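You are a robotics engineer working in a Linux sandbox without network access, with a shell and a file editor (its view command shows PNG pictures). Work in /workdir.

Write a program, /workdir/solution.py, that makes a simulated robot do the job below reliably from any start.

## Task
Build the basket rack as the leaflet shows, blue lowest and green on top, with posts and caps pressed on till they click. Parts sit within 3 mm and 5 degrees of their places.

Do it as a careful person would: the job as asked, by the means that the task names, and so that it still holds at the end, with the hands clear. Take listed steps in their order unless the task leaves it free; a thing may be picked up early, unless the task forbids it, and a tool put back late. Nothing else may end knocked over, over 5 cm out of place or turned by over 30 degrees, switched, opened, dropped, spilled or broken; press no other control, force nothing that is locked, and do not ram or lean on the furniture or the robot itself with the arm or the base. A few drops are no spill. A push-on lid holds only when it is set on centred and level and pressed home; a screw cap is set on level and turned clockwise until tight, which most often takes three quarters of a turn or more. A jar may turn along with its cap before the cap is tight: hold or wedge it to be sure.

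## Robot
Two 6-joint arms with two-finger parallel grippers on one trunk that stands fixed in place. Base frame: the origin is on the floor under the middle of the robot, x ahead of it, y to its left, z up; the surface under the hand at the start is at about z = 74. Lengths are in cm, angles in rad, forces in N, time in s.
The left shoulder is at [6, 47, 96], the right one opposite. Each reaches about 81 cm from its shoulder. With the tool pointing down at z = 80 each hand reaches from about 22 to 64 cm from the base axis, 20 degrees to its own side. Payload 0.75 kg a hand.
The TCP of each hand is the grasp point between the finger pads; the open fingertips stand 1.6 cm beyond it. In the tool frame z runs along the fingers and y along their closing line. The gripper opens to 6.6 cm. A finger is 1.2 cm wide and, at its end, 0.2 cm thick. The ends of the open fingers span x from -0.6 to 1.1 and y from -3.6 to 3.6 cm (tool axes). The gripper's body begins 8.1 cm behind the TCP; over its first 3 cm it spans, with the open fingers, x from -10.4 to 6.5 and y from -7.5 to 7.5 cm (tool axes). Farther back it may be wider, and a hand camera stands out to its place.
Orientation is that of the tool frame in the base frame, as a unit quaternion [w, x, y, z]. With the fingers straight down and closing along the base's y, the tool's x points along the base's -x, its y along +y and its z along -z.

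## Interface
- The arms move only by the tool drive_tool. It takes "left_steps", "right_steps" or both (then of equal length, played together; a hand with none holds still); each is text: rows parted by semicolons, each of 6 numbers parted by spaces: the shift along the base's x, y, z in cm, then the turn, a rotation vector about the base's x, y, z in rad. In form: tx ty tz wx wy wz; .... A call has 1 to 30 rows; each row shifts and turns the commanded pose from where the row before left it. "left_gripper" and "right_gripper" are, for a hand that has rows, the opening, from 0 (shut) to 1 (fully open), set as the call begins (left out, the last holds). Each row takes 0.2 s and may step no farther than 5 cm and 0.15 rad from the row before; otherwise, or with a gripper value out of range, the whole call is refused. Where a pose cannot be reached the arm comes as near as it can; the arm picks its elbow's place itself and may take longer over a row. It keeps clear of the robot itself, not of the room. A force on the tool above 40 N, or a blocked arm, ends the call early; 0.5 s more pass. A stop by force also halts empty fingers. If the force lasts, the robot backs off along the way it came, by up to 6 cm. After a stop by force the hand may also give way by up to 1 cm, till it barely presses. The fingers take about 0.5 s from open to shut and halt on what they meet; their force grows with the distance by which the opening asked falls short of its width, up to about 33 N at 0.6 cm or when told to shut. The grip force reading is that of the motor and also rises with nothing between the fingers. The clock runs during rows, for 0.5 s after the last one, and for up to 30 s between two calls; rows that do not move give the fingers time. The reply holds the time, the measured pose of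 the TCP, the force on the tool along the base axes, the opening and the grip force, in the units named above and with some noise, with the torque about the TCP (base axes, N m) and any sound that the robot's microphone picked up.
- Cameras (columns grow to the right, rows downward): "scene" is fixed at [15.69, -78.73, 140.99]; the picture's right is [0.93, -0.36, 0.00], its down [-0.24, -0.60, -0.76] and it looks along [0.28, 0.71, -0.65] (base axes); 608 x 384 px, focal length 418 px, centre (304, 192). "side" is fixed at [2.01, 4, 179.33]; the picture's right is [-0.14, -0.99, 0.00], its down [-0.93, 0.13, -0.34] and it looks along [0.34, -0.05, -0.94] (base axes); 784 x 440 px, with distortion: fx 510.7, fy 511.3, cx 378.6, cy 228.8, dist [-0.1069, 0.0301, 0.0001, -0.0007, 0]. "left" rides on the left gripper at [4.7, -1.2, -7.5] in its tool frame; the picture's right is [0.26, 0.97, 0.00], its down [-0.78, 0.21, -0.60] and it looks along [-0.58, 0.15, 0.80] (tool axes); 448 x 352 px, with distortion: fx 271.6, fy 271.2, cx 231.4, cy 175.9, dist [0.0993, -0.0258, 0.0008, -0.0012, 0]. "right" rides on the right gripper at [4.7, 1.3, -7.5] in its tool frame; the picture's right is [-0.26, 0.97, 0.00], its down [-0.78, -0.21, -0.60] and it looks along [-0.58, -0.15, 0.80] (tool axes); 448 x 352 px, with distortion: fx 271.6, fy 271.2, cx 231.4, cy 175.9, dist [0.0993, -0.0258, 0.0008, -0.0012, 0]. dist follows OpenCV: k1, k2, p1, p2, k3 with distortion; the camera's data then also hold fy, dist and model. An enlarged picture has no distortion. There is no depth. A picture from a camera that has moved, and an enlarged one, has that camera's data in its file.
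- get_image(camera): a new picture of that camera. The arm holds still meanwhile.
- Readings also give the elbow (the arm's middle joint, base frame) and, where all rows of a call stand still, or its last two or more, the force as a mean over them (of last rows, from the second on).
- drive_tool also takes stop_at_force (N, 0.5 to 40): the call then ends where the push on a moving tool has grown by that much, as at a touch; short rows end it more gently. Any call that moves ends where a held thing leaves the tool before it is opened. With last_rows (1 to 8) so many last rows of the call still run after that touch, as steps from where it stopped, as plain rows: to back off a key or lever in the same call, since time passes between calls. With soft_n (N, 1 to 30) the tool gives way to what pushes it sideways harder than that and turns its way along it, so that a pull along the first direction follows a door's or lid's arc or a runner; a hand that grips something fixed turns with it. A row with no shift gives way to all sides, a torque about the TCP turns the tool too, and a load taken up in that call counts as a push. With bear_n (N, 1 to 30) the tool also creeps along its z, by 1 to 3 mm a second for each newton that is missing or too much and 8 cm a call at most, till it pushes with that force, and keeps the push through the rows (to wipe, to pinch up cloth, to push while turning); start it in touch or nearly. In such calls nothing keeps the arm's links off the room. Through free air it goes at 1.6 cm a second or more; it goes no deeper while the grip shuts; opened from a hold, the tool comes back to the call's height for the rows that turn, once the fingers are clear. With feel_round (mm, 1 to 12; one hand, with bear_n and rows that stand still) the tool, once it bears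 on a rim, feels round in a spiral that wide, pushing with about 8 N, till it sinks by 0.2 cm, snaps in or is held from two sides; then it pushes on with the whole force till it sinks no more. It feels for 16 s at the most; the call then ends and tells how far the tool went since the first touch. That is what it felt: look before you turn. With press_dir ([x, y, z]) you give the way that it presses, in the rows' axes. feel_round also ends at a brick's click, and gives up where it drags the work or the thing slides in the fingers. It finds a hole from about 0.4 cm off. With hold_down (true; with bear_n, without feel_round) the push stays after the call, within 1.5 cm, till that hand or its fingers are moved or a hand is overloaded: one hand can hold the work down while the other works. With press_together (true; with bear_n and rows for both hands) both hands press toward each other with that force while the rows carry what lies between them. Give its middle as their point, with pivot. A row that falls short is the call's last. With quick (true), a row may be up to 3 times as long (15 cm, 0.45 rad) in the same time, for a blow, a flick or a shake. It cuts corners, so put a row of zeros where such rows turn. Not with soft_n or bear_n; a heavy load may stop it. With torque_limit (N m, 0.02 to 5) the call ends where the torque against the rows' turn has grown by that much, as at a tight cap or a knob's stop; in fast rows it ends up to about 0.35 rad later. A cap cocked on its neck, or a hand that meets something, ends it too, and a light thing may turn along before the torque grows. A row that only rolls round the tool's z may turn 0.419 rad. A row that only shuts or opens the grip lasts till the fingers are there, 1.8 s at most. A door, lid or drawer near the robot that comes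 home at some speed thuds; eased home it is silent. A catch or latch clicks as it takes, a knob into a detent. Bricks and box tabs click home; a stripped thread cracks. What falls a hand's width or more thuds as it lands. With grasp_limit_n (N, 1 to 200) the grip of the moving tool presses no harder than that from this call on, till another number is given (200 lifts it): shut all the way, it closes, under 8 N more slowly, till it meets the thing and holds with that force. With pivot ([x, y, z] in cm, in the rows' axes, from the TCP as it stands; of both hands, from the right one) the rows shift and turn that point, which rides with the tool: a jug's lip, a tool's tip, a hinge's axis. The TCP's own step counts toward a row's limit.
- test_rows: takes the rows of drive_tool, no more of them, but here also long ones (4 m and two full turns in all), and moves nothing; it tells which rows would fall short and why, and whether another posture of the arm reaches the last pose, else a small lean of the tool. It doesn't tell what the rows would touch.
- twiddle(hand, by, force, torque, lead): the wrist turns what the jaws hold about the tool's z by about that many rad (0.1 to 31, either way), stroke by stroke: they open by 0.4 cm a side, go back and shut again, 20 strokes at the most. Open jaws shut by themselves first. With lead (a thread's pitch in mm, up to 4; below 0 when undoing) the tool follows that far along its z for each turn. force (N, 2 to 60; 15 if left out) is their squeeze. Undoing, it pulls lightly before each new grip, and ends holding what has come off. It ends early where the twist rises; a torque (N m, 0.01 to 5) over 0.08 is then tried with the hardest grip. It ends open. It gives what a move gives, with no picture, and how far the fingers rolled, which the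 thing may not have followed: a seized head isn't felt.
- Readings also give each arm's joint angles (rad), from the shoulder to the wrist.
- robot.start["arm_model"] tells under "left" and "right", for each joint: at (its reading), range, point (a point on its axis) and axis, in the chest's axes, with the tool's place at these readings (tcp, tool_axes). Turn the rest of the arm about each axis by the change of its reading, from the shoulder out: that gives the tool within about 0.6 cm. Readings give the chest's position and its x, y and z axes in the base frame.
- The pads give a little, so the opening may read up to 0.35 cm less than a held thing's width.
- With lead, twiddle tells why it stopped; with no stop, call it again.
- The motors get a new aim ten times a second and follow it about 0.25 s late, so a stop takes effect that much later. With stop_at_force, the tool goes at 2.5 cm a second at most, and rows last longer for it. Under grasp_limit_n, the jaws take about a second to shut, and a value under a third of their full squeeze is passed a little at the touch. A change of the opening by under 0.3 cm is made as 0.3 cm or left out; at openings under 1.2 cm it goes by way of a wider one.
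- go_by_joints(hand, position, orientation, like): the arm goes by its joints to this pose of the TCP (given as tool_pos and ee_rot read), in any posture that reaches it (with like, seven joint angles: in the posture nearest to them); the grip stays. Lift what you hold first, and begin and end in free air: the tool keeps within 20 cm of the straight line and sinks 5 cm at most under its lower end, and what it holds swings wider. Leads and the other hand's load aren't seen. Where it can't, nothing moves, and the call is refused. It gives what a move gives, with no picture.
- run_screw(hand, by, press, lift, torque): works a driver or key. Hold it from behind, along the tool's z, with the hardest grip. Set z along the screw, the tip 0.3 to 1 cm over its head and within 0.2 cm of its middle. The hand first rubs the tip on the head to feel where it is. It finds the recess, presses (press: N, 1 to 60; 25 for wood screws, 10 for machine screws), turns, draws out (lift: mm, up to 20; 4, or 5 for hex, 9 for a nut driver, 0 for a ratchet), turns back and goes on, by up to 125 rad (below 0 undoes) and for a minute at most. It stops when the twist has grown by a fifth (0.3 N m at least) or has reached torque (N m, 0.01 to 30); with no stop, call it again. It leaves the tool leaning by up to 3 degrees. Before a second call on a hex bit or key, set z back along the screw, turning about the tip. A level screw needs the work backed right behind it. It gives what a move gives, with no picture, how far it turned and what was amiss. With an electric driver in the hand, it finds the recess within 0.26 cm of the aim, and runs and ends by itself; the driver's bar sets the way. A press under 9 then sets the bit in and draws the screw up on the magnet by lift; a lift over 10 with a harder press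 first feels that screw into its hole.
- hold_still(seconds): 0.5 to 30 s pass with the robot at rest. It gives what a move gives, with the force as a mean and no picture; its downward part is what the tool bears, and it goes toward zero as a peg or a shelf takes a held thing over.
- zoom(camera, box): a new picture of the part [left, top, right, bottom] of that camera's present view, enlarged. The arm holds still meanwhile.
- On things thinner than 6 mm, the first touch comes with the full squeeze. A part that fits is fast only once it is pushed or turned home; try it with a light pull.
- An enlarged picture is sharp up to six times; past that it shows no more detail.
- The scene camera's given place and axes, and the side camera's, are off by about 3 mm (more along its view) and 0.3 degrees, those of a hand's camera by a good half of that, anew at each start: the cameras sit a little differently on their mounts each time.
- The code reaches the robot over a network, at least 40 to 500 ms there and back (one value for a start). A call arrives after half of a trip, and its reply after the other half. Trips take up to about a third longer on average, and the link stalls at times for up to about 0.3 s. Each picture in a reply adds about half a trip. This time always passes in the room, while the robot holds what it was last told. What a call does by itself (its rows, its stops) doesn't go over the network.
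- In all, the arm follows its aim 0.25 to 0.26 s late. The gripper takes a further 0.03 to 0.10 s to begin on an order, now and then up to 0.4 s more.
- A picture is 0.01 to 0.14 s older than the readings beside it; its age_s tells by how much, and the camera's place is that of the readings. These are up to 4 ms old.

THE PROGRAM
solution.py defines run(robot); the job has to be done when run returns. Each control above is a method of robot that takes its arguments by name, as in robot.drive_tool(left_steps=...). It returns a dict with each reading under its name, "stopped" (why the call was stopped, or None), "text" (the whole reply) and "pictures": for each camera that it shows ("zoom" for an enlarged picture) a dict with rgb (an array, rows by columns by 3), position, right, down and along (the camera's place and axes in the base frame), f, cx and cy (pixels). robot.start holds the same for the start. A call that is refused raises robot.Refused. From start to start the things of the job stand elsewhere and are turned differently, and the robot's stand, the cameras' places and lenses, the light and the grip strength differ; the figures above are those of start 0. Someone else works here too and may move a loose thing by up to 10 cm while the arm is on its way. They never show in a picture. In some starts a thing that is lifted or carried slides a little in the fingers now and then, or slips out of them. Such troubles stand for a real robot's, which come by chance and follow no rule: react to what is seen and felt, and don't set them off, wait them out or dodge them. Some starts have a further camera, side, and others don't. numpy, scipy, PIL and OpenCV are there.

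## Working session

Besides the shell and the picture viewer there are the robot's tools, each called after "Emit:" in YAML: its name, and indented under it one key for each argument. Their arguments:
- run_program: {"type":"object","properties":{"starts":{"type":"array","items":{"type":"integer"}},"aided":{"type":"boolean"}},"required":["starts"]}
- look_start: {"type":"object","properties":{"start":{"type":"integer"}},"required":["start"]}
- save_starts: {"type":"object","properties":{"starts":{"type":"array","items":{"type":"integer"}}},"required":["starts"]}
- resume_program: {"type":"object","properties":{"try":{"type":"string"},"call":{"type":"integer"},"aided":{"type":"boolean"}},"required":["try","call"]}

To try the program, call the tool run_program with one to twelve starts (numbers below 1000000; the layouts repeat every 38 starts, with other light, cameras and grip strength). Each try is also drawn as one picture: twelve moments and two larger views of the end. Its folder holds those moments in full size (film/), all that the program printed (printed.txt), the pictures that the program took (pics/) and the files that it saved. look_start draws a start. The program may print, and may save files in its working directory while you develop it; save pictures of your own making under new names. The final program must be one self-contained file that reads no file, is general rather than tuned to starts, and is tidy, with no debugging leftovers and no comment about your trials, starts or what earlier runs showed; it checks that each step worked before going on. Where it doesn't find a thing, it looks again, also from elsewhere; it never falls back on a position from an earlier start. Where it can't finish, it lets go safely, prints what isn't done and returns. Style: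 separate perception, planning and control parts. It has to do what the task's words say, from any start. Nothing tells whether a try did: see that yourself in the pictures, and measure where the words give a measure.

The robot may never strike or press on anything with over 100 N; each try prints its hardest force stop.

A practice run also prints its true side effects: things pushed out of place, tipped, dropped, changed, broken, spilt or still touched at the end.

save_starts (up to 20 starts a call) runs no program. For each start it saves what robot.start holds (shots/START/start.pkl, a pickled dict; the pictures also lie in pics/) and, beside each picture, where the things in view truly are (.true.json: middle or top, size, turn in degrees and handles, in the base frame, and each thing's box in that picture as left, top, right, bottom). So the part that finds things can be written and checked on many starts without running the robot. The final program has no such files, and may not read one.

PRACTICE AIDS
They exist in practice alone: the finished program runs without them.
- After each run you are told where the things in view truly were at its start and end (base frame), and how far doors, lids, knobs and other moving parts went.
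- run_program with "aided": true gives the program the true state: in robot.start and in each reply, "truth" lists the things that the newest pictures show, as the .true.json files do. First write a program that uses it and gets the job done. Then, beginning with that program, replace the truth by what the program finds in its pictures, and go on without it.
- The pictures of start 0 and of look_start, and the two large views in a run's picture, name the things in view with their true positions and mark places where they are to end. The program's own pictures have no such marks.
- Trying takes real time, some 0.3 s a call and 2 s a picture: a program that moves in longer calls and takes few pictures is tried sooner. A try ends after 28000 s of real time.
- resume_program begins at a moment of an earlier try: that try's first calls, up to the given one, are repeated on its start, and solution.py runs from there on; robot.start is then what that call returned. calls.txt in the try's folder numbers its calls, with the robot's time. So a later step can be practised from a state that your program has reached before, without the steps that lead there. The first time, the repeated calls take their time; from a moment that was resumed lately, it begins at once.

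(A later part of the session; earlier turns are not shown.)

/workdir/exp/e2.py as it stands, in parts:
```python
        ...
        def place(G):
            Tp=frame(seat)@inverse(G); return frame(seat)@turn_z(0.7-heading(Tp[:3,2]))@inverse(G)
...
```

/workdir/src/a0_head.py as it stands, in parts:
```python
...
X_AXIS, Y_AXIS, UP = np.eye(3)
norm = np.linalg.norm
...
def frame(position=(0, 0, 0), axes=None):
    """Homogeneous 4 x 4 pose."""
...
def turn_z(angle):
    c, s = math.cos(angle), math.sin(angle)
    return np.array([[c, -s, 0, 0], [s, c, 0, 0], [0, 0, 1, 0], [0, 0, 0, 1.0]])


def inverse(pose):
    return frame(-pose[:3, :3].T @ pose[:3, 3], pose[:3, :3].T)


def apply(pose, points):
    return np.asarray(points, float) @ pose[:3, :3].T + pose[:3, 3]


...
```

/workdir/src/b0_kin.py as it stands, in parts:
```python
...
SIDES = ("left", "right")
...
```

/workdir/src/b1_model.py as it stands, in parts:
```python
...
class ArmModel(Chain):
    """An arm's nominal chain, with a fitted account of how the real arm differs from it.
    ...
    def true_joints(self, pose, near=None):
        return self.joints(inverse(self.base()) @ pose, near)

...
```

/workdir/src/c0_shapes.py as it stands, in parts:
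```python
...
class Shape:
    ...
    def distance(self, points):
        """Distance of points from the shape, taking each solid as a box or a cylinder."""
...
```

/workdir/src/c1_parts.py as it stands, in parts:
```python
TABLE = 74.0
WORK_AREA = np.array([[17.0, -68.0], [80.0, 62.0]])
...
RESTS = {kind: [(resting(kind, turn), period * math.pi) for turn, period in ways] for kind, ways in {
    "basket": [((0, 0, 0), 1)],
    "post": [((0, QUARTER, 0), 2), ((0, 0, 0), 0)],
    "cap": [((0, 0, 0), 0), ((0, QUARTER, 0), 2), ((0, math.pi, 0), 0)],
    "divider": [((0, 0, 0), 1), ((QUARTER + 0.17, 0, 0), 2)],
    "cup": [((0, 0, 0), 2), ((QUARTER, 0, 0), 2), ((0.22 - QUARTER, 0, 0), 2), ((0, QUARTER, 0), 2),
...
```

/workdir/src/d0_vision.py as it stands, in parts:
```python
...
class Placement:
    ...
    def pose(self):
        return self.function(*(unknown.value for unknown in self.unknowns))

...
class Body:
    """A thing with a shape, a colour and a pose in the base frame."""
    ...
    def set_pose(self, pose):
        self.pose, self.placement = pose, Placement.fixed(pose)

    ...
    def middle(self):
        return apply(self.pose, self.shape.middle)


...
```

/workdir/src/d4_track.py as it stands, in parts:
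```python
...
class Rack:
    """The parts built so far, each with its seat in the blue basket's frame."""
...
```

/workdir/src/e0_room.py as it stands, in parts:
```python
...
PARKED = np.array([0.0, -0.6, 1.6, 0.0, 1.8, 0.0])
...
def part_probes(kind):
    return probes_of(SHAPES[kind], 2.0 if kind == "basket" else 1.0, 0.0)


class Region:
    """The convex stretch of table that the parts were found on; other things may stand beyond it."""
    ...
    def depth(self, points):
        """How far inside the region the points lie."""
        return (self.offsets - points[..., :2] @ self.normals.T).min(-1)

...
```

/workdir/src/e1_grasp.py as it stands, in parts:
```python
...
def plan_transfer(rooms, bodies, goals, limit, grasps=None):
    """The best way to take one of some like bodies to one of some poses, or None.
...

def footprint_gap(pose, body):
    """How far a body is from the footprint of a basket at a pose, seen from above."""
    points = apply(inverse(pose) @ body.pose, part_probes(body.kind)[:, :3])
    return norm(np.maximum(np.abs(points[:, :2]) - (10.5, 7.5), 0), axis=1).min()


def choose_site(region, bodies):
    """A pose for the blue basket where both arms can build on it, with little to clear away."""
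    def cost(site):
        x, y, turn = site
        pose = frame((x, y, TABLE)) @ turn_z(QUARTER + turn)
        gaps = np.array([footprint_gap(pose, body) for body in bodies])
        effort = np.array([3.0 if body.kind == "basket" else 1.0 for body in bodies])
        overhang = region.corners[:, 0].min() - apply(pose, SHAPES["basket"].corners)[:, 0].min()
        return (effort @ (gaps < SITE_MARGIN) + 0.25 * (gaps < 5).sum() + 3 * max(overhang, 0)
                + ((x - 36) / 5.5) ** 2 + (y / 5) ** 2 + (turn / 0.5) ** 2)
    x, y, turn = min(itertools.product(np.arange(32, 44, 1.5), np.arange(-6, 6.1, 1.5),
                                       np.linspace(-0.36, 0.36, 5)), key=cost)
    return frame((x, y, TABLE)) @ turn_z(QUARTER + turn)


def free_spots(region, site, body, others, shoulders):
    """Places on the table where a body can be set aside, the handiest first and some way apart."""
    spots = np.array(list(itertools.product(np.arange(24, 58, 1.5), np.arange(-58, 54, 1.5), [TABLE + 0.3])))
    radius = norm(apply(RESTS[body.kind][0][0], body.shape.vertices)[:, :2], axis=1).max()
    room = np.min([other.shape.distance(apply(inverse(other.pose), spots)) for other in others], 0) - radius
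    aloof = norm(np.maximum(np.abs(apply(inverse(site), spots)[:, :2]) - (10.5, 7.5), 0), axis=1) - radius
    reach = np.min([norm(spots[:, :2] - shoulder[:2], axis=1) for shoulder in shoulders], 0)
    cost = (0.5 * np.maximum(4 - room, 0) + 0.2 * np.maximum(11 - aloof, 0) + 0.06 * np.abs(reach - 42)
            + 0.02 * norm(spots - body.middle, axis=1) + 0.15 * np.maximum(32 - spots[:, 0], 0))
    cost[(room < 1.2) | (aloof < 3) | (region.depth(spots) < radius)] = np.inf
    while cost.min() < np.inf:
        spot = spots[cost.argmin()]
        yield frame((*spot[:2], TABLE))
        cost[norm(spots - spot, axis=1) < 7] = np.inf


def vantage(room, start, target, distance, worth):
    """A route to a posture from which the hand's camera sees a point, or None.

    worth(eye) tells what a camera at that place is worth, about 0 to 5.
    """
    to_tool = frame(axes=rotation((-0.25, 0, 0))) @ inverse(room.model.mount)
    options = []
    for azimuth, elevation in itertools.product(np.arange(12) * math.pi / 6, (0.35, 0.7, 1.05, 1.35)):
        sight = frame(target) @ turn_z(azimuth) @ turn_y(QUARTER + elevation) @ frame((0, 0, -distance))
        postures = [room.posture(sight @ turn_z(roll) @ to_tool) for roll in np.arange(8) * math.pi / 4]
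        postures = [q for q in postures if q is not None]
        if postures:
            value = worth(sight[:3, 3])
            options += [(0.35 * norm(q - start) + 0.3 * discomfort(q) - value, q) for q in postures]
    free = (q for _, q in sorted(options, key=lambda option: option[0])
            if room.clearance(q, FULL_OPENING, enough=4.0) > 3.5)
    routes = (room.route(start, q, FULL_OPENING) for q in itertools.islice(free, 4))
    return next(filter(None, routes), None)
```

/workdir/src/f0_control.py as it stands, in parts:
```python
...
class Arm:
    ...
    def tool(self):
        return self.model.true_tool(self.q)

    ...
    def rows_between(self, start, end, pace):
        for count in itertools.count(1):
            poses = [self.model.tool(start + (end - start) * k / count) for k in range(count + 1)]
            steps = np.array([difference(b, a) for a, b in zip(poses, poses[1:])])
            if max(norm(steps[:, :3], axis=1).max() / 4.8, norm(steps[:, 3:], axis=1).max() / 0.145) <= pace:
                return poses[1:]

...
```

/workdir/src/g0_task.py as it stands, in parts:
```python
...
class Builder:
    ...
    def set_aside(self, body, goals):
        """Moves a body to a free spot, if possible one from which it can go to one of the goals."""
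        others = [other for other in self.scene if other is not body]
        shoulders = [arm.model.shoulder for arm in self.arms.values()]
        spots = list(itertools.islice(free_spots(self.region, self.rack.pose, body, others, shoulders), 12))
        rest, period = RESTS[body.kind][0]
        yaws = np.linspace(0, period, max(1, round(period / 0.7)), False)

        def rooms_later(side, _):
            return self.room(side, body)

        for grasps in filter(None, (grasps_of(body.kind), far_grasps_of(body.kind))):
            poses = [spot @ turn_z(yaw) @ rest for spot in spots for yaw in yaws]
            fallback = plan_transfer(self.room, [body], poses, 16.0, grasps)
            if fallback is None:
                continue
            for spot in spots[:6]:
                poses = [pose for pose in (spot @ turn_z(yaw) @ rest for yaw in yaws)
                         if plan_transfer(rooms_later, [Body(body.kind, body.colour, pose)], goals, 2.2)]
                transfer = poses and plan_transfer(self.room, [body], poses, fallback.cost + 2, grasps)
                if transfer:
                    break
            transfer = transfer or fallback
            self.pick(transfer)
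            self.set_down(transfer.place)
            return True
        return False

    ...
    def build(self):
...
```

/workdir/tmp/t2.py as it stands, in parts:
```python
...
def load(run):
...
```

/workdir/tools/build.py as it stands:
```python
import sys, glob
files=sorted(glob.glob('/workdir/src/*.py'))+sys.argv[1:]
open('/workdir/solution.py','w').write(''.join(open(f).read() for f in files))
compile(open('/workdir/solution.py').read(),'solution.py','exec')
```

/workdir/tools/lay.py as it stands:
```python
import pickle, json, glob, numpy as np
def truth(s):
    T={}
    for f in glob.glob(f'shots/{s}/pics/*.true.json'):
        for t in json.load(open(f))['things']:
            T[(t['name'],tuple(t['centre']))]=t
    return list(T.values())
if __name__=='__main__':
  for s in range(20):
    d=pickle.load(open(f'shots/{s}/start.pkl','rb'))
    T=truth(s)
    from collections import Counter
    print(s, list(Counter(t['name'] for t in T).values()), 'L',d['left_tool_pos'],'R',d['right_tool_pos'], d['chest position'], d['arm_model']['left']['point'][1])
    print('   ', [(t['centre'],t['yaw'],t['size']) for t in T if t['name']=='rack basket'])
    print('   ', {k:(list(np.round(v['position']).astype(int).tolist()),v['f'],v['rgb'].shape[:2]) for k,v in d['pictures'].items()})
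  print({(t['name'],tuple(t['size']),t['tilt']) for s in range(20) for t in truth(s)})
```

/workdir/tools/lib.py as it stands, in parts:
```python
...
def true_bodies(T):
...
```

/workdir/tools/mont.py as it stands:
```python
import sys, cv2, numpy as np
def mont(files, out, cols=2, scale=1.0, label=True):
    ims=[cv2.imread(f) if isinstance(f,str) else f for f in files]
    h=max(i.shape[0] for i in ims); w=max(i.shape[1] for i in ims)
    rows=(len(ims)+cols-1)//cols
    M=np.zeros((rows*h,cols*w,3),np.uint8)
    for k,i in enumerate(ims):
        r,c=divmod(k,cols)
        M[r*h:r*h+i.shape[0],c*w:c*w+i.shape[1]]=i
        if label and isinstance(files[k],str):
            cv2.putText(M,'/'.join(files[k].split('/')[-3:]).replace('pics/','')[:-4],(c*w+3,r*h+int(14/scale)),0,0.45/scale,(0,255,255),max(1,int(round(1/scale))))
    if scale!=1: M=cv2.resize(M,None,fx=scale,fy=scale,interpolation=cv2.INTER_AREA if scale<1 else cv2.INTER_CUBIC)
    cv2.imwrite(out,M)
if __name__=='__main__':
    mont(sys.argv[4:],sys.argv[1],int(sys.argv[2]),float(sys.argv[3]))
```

View /workdir/start0/pics/000_side.png

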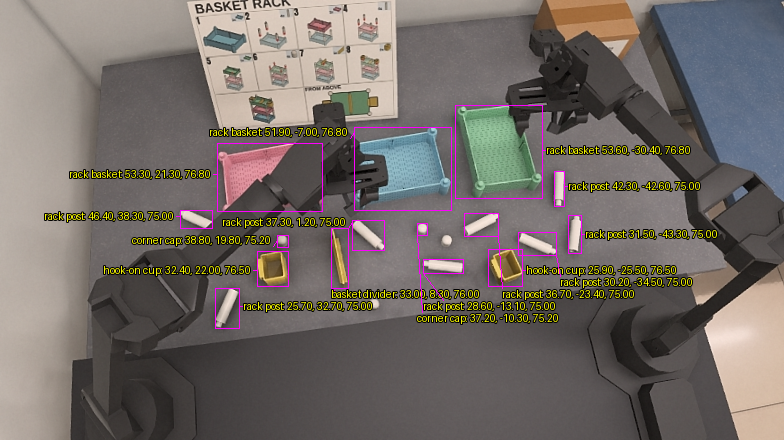

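```bash
cd /workdir; python - <<'EOF'
import re
p='src/e1_grasp.py'; s=open(p).read()
a=s.index('def free_spots'); b=s.index('def vantage')
s=s[:a]+'''def free_spots(region, site, body, others, shoulders):
    """For the handiest places on the table, some way apart, the poses in which a body fits there."""
    cell = 0.5
    taken = np.ones((np.ptp(WORK_AREA, axis=0) / cell).astype(int), np.uint8)
    for other in others:
        corners = (apply(other.pose, other.shape.vertices)[:, :2] - WORK_AREA[0]) / cell
        cv2.fillConvexPoly(taken, cv2.convexHull(np.round(corners[:, ::-1]).astype(np.int32)), 0)
    distances = cell * cv2.distanceTransform(taken, cv2.DIST_L2, 5)
    spots = np.array(list(itertools.product(np.arange(24, 58, 1.5), np.arange(-58, 54, 1.5), [TABLE])))
    reach = np.min([norm(spots[:, :2] - shoulder[:2], axis=1) for shoulder in shoulders], 0)
    remote = (0.06 * np.abs(reach - 42) + 0.02 * norm(spots - body.middle, axis=1)
              + 0.15 * np.maximum(32 - spots[:, 0], 0))
    rest, period = RESTS[body.kind][0]
    turns = [turn_z(yaw) @ rest for yaw in np.linspace(0, period, max(1, round(period / 0.52)), False)]
    costs = []
    for turn in turns:
        outline = np.unique(np.round(apply(turn, part_probes(body.kind)[:, :3]) * (1, 1, 0)), axis=0)
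        points = spots[:, None] + outline
        cells = np.clip(np.round((points[..., :2] - WORK_AREA[0]) / cell).astype(int),
                        0, np.array(taken.shape) - 1)
        room = distances[cells[..., 0], cells[..., 1]].min(1)
        aloof = footprint_gaps(site, points).min(1)
        fits = (room > 1.4) & (aloof > 3) & (region.depth(points).min(1) > 0)
        costs.append(np.where(fits, remote + 0.5 * np.maximum(4 - room, 0) + 0.2 * np.maximum(11 - aloof, 0),
                              np.inf))
    costs = np.array(costs)
    while costs.min() < np.inf:
        k = costs.min(0).argmin()
        yield [frame(spots[k]) @ turn for turn, cost in zip(turns, costs[:, k]) if cost < costs.min() + 1]
        costs[:, norm(spots - spots[k], axis=1) < 7] = np.inf


'''+s[b:]
a=s.index('def footprint_gap'); b=s.index('def choose_site')
s=s[:a]+'''def footprint_gaps(pose, points):
    """How far points are from the footprint of a basket at a pose, seen from above."""
    return norm(np.maximum(np.abs(apply(inverse(pose), points)[..., :2]) - (10.5, 7.5), 0), axis=-1)


def footprint_gap(pose, body):
    return footprint_gaps(pose, apply(body.pose, part_probes(body.kind)[:, :3])).min()


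'''+s[b:]
open(p,'w').write(s)
p='src/g0_task.py'; s=open(p).read()
s=s.replace('''        rest, period = RESTS[body.kind][0]
        yaws = np.linspace(0, period, max(1, round(period / 0.7)), False)

        def rooms_later(side, _):''','''
        def rooms_later(side, _):''')
s=s.replace('''            poses = [spot @ turn_z(yaw) @ rest for spot in spots for yaw in yaws]
            fallback = plan_transfer(self.room, [body], poses, 16.0, grasps)''','''            fallback = plan_transfer(self.room, [body], sum(spots, []), 16.0, grasps)''')
s=s.replace('''                poses = [pose for pose in (spot @ turn_z(yaw) @ rest for yaw in yaws)
''','''                poses = [pose for pose in spot
''')
open(p,'w').write(s)
EOF
cat > tools/dry.py <<'EOF'
# dry run of the planning: no physics, no vision.  usage: dry.py [-v] layouts...
exec(open('/workdir/tools/lib.py').read())
from lay import truth
import traceback
V='-v' in sys.argv
class FakeArm(Arm):
    def __init__(s,st,side):
        s.side=side; s.model=ArmModel(side,st); s.read_q=PARKED.copy(); s.opening=6.6; s.clicks=0; s.push=0; s.rows=0; s.width=0
    def reset_aim(s): pass
    def follow(s,path,pace=1.0,rest=0,opening=None,**k):
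        for q in path: s.rows+=len(s.rows_between(s.read_q,q,pace)); s.read_q=q
        if opening is not None: s.opening=opening
    def nudge(s,pose,push=0): s.read_q=s.model.true_joints(pose,s.read_q); assert s.read_q is not None
    def press(s,forces,*a,**k): s.clicks+=1; return True
    def grip(s,o,*a,**k): s.opening=o or s.width
def f(x): return '%s(%.0f,%.0f)'%(x.kind if x.kind!='basket' else x.colour,*x.middle[:2])
class Dry(Builder):
    def __init__(s,st,B):
        s.arms={h:FakeArm(st,h) for h in SIDES}; s.B=B; s.log=[]
        s.holder=s.held=s.hold=None; s.setup()
    def setup(s): pass
    def survey(s):
        s.loose=list(s.B); s.region=Region(s.loose)
        s.rack=Rack(choose_site(s.region,[b for b in s.loose if b.colour!='blue'])); s.log.append('site(%.0f,%.0f)'%tuple(s.rack.pose[:2,3]))
    def check_on(s,*a,**k): pass
    def measure_held(s,*a,**k): s.held.set_pose(s.holder.tool@s.hold)
    def pick(s,t):
        s.arms[t.side].width=t.grasp.width
        if V or t.cost>3: s.log.append('%s %s %.1f(%.1f+%.1f)'%(f(t.pick.subject),t.side[0],t.cost,t.pick.cost,t.place.cost))
        super().pick(t)
    def set_aside(s,b,g):
        n=f(b); r=super().set_aside(b,g); s.log.append('ASIDE %s->%s'%(n,f(b) if r else 'NO')); return r
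    def watch(s,*a,**k):
        r=super().watch(*a,**k)
        if not r: s.log.append('NOWATCH')
        return r
def layout(n):
    B=true_bodies(truth(n%100)); rng=np.random.default_rng(n); reg=Region(B)
    for k in range(10000):
        if sum(b.kind=='cap' for b in B)>=4: break
        p=np.array([rng.uniform(21,45),rng.uniform(-45,40),74])
        if reg.depth(p)>1 and min(b.shape.distance(apply(inverse(b.pose),[p+UP*.2])).min() for b in B)>3.2: B.append(Body('cap','white',frame(p)))
    return B
if __name__=='__main__':
  st=pickle.load(open('/workdir/shots/0/start.pkl','rb'))
  for n in [int(a) for a in sys.argv[1:] if a!='-v']:
    d=Dry(st,layout(n)); t0=time.time()
    try: d.build(); r='ok'
    except Exception as e: r='FAIL %r'%e+(traceback.format_exc() if V or not isinstance(e,Setback) else ' in '+'/'.join(x.name for x in traceback.extract_tb(e.__traceback__)[2:]))
    print(n,r,'%.0fs cpu, %.0fs travel'%(time.time()-t0,sum(a.rows for a in d.arms.values())*.2),'; '.join(d.log),flush=True)
EOF
timeout 550 python tools/dry.py -v 0
```

```text
0 ok 13s cpu, 248s travel site(34,3); divider(33,8) l 0.1(0.1+0.0); ASIDE divider(33,8)->divider(38,28); post(37,1) r 0.8(0.0+0.2); ASIDE post(37,1)->post(36,-36); blue(52,-7) r 0.1(0.1+0.0); post(37,-23) r 0.7(0.3+0.2); post(46,38) l 0.9(0.2+0.4); post(32,-43) r 1.2(0.0+0.3); post(36,-36) r 2.5(1.0+0.4); pink(53,21) l 0.1(0.1+0.0); post(42,-43) r 1.1(0.0+0.2); post(30,-34) r 1.6(0.5+0.3); post(26,33) l 2.2(0.6+0.2); post(29,-13) r 3.3(1.6+0.4); ASIDE post(29,-13)->post(38,-28); post(38,-28) r 1.8(0.3+0.4); green(54,-30) r 0.2(0.1+0.1); cap(41,33) l 0.0(0.0+0.0); cap(34,34) l 0.5(0.0+0.2); cap(37,-10) r 0.7(0.2+0.2); cap(39,20) l 3.1(1.5+0.3); divider(38,28) l 0.4(0.0+0.2); cup(26,-25) r 0.3(0.2+0.1); cup(32,22) l 0.4(0.2+0.0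); ASIDE cup(32,22)->cup(44,28); cup(44,28) l 0.2(0.1+0.1)
```

```bash
cd /workdir; (timeout 560 python tools/dry.py 1 2 3 4 5 6 7 8 9 > tmp/dry_a.txt 2>&1 & timeout 560 python tools/dry.py 10 11 12 13 14 15 16 17 18 19 > tmp/dry_b.txt 2>&1; wait); cat tmp/dry_a.txt tmp/dry_b.txt
```

```text
1 FAIL Setback('the left arm has no clear way') in mount/fetch/pick/pick/travel 14s cpu, 191s travel site(40,4); ASIDE divider(31,11)->divider(36,42); post(24,27) l 3.8(0.7+0.3); cap(24,-11) r 3.5(0.7+1.5); ASIDE cap(24,-17)->cap(30,-16)
2 FAIL Setback('no grasp on the basket is in reach') in mount/fetch 11s cpu, 74s travel site(38,3); ASIDE pink(53,9)->NO; ASIDE post(37,6)->post(44,-28); ASIDE pink(53,9)->NO; ASIDE pink(53,9)->NO; ASIDE cup(32,19)->cup(39,29); ASIDE pink(53,9)->NO; ASIDE cup(39,29)->cup(39,29); ASIDE pink(53,9)->NO; ASIDE cup(39,29)->cup(39,29); ASIDE pink(53,9)->NO; ASIDE cup(39,29)->cup(39,29); ASIDE pink(53,9)->NO; ASIDE cup(39,29)->cup(39,29)
3 ok 9s cpu, 258s travel site(36,2); ASIDE divider(34,-0)->divider(46,-42); ASIDE post(34,11)->post(45,46); ASIDE cap(40,4)->cap(44,-24); post(53,50) l 3.0(0.2+0.2)
4 ok 14s cpu, 268s travel site(35,2); ASIDE divider(34,12)->divider(38,35); post(44,10) l 3.2(1.5+1.2); ASIDE post(44,10)->post(56,8); ASIDE post(31,3)->post(50,-24); ASIDE post(36,-7)->post(45,-43); ASIDE cap(41,0)->cap(36,28)
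5 ok 31s cpu, 247s travel site(35,0); ASIDE divider(32,7)->divider(44,-38); ASIDE cup(30,-11)->cup(34,-32); post(46,15) l 3.4(2.4+0.0); ASIDE post(46,15)->post(54,17); post(60,-23) r 3.7(1.0+0.5); post(67,22) l 5.3(2.7+0.1); ASIDE post(67,22)->post(45,30)
6 ok 10s cpu, 280s travel site(36,-2); ASIDE post(39,1)->post(38,-24); ASIDE post(39,-14)->post(54,-20); ASIDE post(29,-12)->post(46,-37); ASIDE cap(41,-8)->cap(46,40); divider(66,-8) r 7.9(1.2+0.4); ASIDE divider(66,-8)->divider(48,-37)
7 ok 14s cpu, 250s travel site(41,-2); post(35,13) r 4.2(1.6+0.3); ASIDE divider(23,-10)->divider(45,-31); ASIDE cap(42,13)->cap(34,18); post(53,11) l 4.3(0.8+0.0); ASIDE post(53,11)->post(42,26); cap(34,18) l 3.9(0.7+1.8)
8 ok 45s cpu, 257s travel site(36,2); ASIDE divider(39,6)->divider(45,-30); ASIDE cap(43,0)->cap(46,-20); ASIDE post(33,15)->post(50,23)
9 ok 31s cpu, 272s travel site(36,0); post(38,17) l 3.7(1.1+0.3); post(32,-25) r 4.5(1.4+0.4); ASIDE cap(22,1)->cap(36,-24); post(46,-15) r 3.4(0.3+0.3); post(23,31) l 3.8(0.7+0.2); ASIDE post(23,-8)->NO; ASIDE cup(21,-22)->cup(33,-31); post(23,-8) r 13.7(1.6+1.1); ASIDE post(23,-8)->post(39,-38); ASIDE divider(25,17)->divider(40,24)
10 FAIL Setback('no grasp on the cup is in reach') in mount/fetch 112s cpu, 287s travel site(40,-2); ASIDE divider(41,1)->divider(34,-26); ASIDE cup(34,-3)->cup(42,34); ASIDE post(51,12)->post(42,24); ASIDE post(38,-15)->post(33,-20); post(44,11) l 3.2(0.5+0.1); ASIDE post(44,11)->post(44,16); ASIDE cap(30,7)->cap(42,22); post(44,16) l 3.2(0.1+0.3); post(65,-19) r 5.5(2.6+0.0); ASIDE post(65,-19)->post(54,-22); ASIDE cup(42,34)->cup(50,26); ASIDE cup(50,26)->cup(44,28); ASIDE cup(44,28)->cup(44,28); ASIDE cup(44,28)->cup(44,28); ASIDE cup(44,28)->cup(44,28)
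11 ok 11s cpu, 267s travel site(36,-4); ASIDE cup(30,-3)->cup(45,-32); post(40,2) l 3.3(1.2+0.0); ASIDE post(40,2)->post(39,18); ASIDE cap(41,-5)->cap(48,-40); ASIDE cap(37,-1)->cap(38,-37); ASIDE divider(36,10)->divider(32,24); ASIDE cap(44,8)->cap(44,28); post(39,18) l 4.4(2.9+1.2)
12 ok 31s cpu, 258s travel site(36,0); ASIDE divider(30,2)->divider(44,23); ASIDE cup(40,-5)->cup(45,-30); post(54,-4) r 4.8(1.0+1.7); ASIDE post(54,-4)->post(34,-25); ASIDE cap(42,9)->cap(46,40); post(36,16) l 3.3(1.4+0.0); ASIDE post(36,16)->post(46,48)
13 ok 17s cpu, 273s travel site(41,0); ASIDE post(35,12)->post(27,28); ASIDE post(35,-1)->post(45,-31); post(29,-12) r 4.6(1.4+0.1); ASIDE post(29,-12)->post(45,-31); ASIDE divider(23,-2)->divider(44,-28)
14 ok 18s cpu, 289s travel site(41,0); ASIDE post(38,-5)->post(44,-30); ASIDE post(30,4)->post(45,30); ASIDE post(35,13)->post(51,28); ASIDE post(44,-3)->post(34,-24); post(62,-4) r 10.5(1.6+0.2); ASIDE post(62,-4)->post(42,-25); ASIDE cap(31,-2)->cap(40,-24); ASIDE divider(37,21)->divider(42,24)
15 ok 10s cpu, 233s travel site(38,2); ASIDE divider(34,-9)->divider(44,-28); ASIDE post(36,-1)->post(51,-32); ASIDE cap(27,2)->cap(40,24); cap(35,-33) r 3.3(1.3+0.6)
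16 ok 10s cpu, 249s travel site(36,3); ASIDE divider(30,-1)->divider(45,-36); ASIDE post(38,-3)->post(38,-25); post(60,14) l 4.7(2.0+0.1); ASIDE post(60,14)->post(44,28)
17 ok 15s cpu, 276s travel site(42,-2); ASIDE cap(35,7)->cap(40,28); post(29,27) l 3.3(0.7+0.4); ASIDE cap(27,-2)->cap(40,23); ASIDE divider(27,9)->divider(42,24)
18 FAIL Setback('no grasp on the post is in reach') in mount/fetch 10s cpu, 153s travel site(41,-2); ASIDE cap(39,-12)->cap(48,-37); ASIDE cap(36,4)->cap(34,-25); post(32,16) l 3.6(1.9+0.3); ASIDE post(64,-10)->NO; ASIDE green(59,-30)->green(57,-31); ASIDE post(64,-10)->NO; ASIDE green(57,-31)->green(57,-31); ASIDE post(64,-10)->NO; ASIDE green(57,-31)->green(57,-31); ASIDE post(64,-10)->NO; ASIDE green(57,-31)->green(57,-31); ASIDE post(64,-10)->NO; ASIDE green(57,-31)->green(57,-31)
19 ok 13s cpu, 235s travel site(41,-2); ASIDE post(34,-6)->post(39,-28); ASIDE post(35,32)->post(44,29); divider(29,-12) r 3.1(1.3+1.1)
```

```bash
cd /workdir; python tools/build.py exp/debug.py
```

```text
(no output)
```

Emit:
run_program:
  starts: [0]

```text
start 0: the program ran to its end; ended at 173 s after 105 calls; force stops 0; side effects: none; picture: runs/011_start0/film.png
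truly, at the start (base frame, cm): rack basket middle [51.9, -7.0, 76.8], turned -87.0 degrees; rack basket middle [53.3, 21.3, 76.8], turned -87.0 degrees; rack basket middle [53.6, -30.4, 76.8], turned -180.0 degrees; basket divider middle [33.0, 8.3, 76.0], turned -176.0 degrees; hook-on cup middle [32.4, 22.0, 76.5], turned 4.0 degrees; hook-on cup middle [25.9, -25.5, 76.5], turned 12.0 degrees; rack post middle [37.3, 1.2, 75.0], turned -141.0 degrees; rack post middle [46.4, 38.3, 75.0], turned 58.0 degrees; rack post middle [28.6, -13.1, 75.0], turned 75.0 degrees; rack post middle [25.7, 32.7, 75.0], turned 153.0 degrees; rack post middle [31.5, -43.3, 75.0], turned -22.0 degrees; rack post middle [42.3, -42.6, 75.0], turned 163.0 degrees; rack post middle [36.7, -23.4, 75.0], turned -70.0 degrees; rack post middle [30.2, -34.5, 75.0], turned -123.0 degrees; corner cap middle [38.8, 19.8, 75.2], turned 121.0 degrees; corner cap middle [37.2, -10.3, 75.2], turned 150.0 degrees
truly, at the end (base frame, cm): rack basket middle [36.3, 3.2, 76.9], turned -90.0 degrees; rack basket middle [53.3, 21.3, 76.8], turned -87.0 degrees; rack basket middle [53.6, -30.4, 76.8], turned -180.0 degrees; basket divider middle [37.1, 30.7, 76.0], turned 150.0 degrees; hook-on cup middle [32.4, 22.0, 76.5], turned 4.0 degrees; hook-on cup middle [25.9, -25.5, 76.5], turned 12.0 degrees; rack post middle [39.0, -33.9, 75.1], turned 0.0 degrees; rack post middle [54.0, 36.5, 75.1], turned -34.0 degrees; rack post middle [28.6, -13.1, 75.0], turned 75.0 degrees; rack post middle [25.7, 32.7, 75.0], turned 153.0 degrees; rack post middle [31.5, -43.3, 75.0], turned -22.0 degrees; rack post middle [42.3, -42.6, 75.0], turned 163.0 degrees; rack post middle [36.7, -23.4, 75.0], turned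 -70.0 degrees; rack post middle [30.2, -34.5, 75.0], turned -123.0 degrees; corner cap middle [38.8, 19.8, 75.2], turned 121.0 degrees; corner cap middle [37.2, -10.3, 75.2], turned 150.0 degrees
FAILED Setback('the fingers shut to 0.00 cm on the post')
```

```bash
cd /workdir; cut -c1-260 runs/011_start0/trace.txt | sed -n '2,50p' | grep -v '^  '; ls runs/011_start0
```

```text
[42 80s c9] make_room 0
[42 80s c10] set_aside divider(33.2,8.1,76.0) [[36.5  3.  97.3]]
[42 80s c10] pick T[0.1 left w0.3 sk0.0 <divider(33.2,8.1,76.0) 0.1 p[33.  8. 77.] z[ 0.  0. -1.] q[-1.   0.7  1.6 -0.   0.9 -1. ] o2.1> -> <2 0.0 p[38. 30. 77.] z[ 0.  0. -1.] q[-0.5  0.4  2.1 -0.   0.6  0. ] o2.1>]
[46 87s c10]    check_on divider(33.2,8.1,76.0)
[48 90s c10]    nudge [-0.3  0.  -0.7 -0.9 -1.4  0.4] F0 [ 1. -2.  3.]
[49 92s c10]    grip 0.18
[50 93s c10] set_down <2 0.0 p[38. 30. 77.] z[ 0.  0. -1.] q[-0.5  0.4  2.1 -0.   0.6  0. ] o2.1>
[53 98s c10]    nudge [-1.2  0.4 -1.3  0.4  2.6 -3.3] F0 [-5.  1.  3.]
[53 98s c10]    lower 0.04
[54 100s c10]    grip 2.08
[58 102s c10]    check_on divider(37.5,30.4,76.0)
[58 102s c10] set_aside post(37.5,1.0,75.0) [[30.1 12.4 78.5] [42.9 12.4 78.5] [42.9 -6.4 78.5] [30.1 -6.4 78.5]]
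[58 102s c11] pick T[1.2 right w2.1 sk0.0 <post(37.5,1.0,75.0) 0.0 p[37.  1. 76.] z[ 0.2  0.2 -1. ] q[ 1.   0.9  1.3 -0.1  0.8  0.4] o3.9000000000000004> -> <0 0.6 p[ 39. -34.  76.] z[-0.  -0.2 -1. ] q[ 0.5  0.5  2.  -0.3  0.8  2.3] o3.9000000000000004>]
[63 110s c11]    check_on post(37.4,1.0,75.0)
[65 114s c11]    nudge [ 0.8  1.3  1.7  5.  -2.8  1.4] F0 [-3. -6.  3.]
[66 115s c11]    nudge [-0.9 -0.9 -1.1 -1.6  3.2  5.8] F0 [1. 1. 2.]
[67 116s c11]    nudge [ 0.8  0.5 -0.1 -1.1 -0.7 -4.3] F0 [-5. -9.  2.]
[68 117s c11]    grip 1.95
[69 119s c11] set_down <0 0.6 p[ 39. -34.  76.] z[-0.  -0.2 -1. ] q[ 0.5  0.5  2.  -0.3  0.8  2.3] o3.9000000000000004>
[72 127s c11]    nudge [-0.9 -0.5  0.1 -3.   1.9 -3. ] F0 [0. 1. 3.]
[73 128s c11]    nudge [-0.3 -0.3  0.2 -0.9 -2.   0.1] F0 [-1.  0.  9.]
[73 128s c11]    lower 0.02
[74 130s c11]    grip 3.95
[78 132s c12]    check_on post(39.2,-34.0,75.0)
[78 132s c12] pick T[0.1 right w0.3 sk0.0 <blue(52.1,-7.2,76.8) 0.1 p[ 46. -12.  77.] z[ 0.  0. -1.] q[ 0.7  0.8  1.2 -0.   1.1 -0.9] o2.1> -> <0 0.0 p[30. -1. 77.] z[ 0.  0. -1.] q[ 1.1  0.8  1.3 -0.   1.  -0.5] o2.1>]
[82 138s c12]    check_on blue(52.0,-7.3,76.8)
[84 142s c12]    nudge [-1.3  0.5 -0.2  2.9 -2.1  4.4] F0 [2. 2. 3.]
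[85 143s c12]    nudge [-0.2  1.2  0.5  6.6  2.2 -0.4] F0 [-8. -6.  2.]
[86 144s c12]    grip 0.24
[87 146s c12] set_down <0 0.0 p[30. -1. 77.] z[ 0.  0. -1.] q[ 1.1  0.8  1.3 -0.   1.  -0.5] o2.1>
[90 151s c12]    nudge [ 0.5  1.3  1.6  7.5 -3.4 -0.7] F0 [ 0. -0.  4.]
[91 152s c12]    nudge [-0.6  0.8  0.3  2.4 -0.3 -4.8] F0 [-3. -6.  4.]
[91 152s c12]    lower 0.03
[92 154s c12]    grip 2.14
[96 156s c12]    check_on blue(36.4,2.9,76.8)
[96 156s c12] mount post white [[9.4 6.4 4.5] [ 9.4 -6.4  4.5] [-9.4 -6.4  4.5] [-9.4  6.4  4.5]]
[96 156s c12] pick T[0.7 left w2.1 sk0.0 <post(46.7,38.1,75.0) 0.3 p[47. 39. 76.] z[-0.2 -0.4 -0.9] q[-0.   0.7  1.6 -0.5  1.1  2.4] o3.9000000000000004> -> <2 0.2 p[31. 13. 83.] z[-0.6 -0.6 -0.5] q[-0.5  0.7  1.8 -1.1  1.4 -0.7] o3.9000000000000004>]
[100 166s c12]    check_on post(46.7,38.2,75.0)
[102 169s c12]    nudge [-2.  -0.9 -1.1  1.7  3.7 -7. ] F0 [-6.  0.  3.]
[103 170s c12]    nudge [ 1.6  0.5 -1.  -1.6  1.2  1.7] F0 [-8. -0.  3.]
[104 172s c13]    nudge [ 1.3  0.4 -0.5  2.5 -2.7  7.4] F0 [ 9.  0. -4.]
[105 173s c13]    grip 0.00
[105 173s c13] SETBACK in pick the fingers shut to 0.00 cm on the post
[105 173s c13] Traceback (most recent call last):
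calls.txt
film
film.png
pics
printed.txt
solution.py
trace.txt
```

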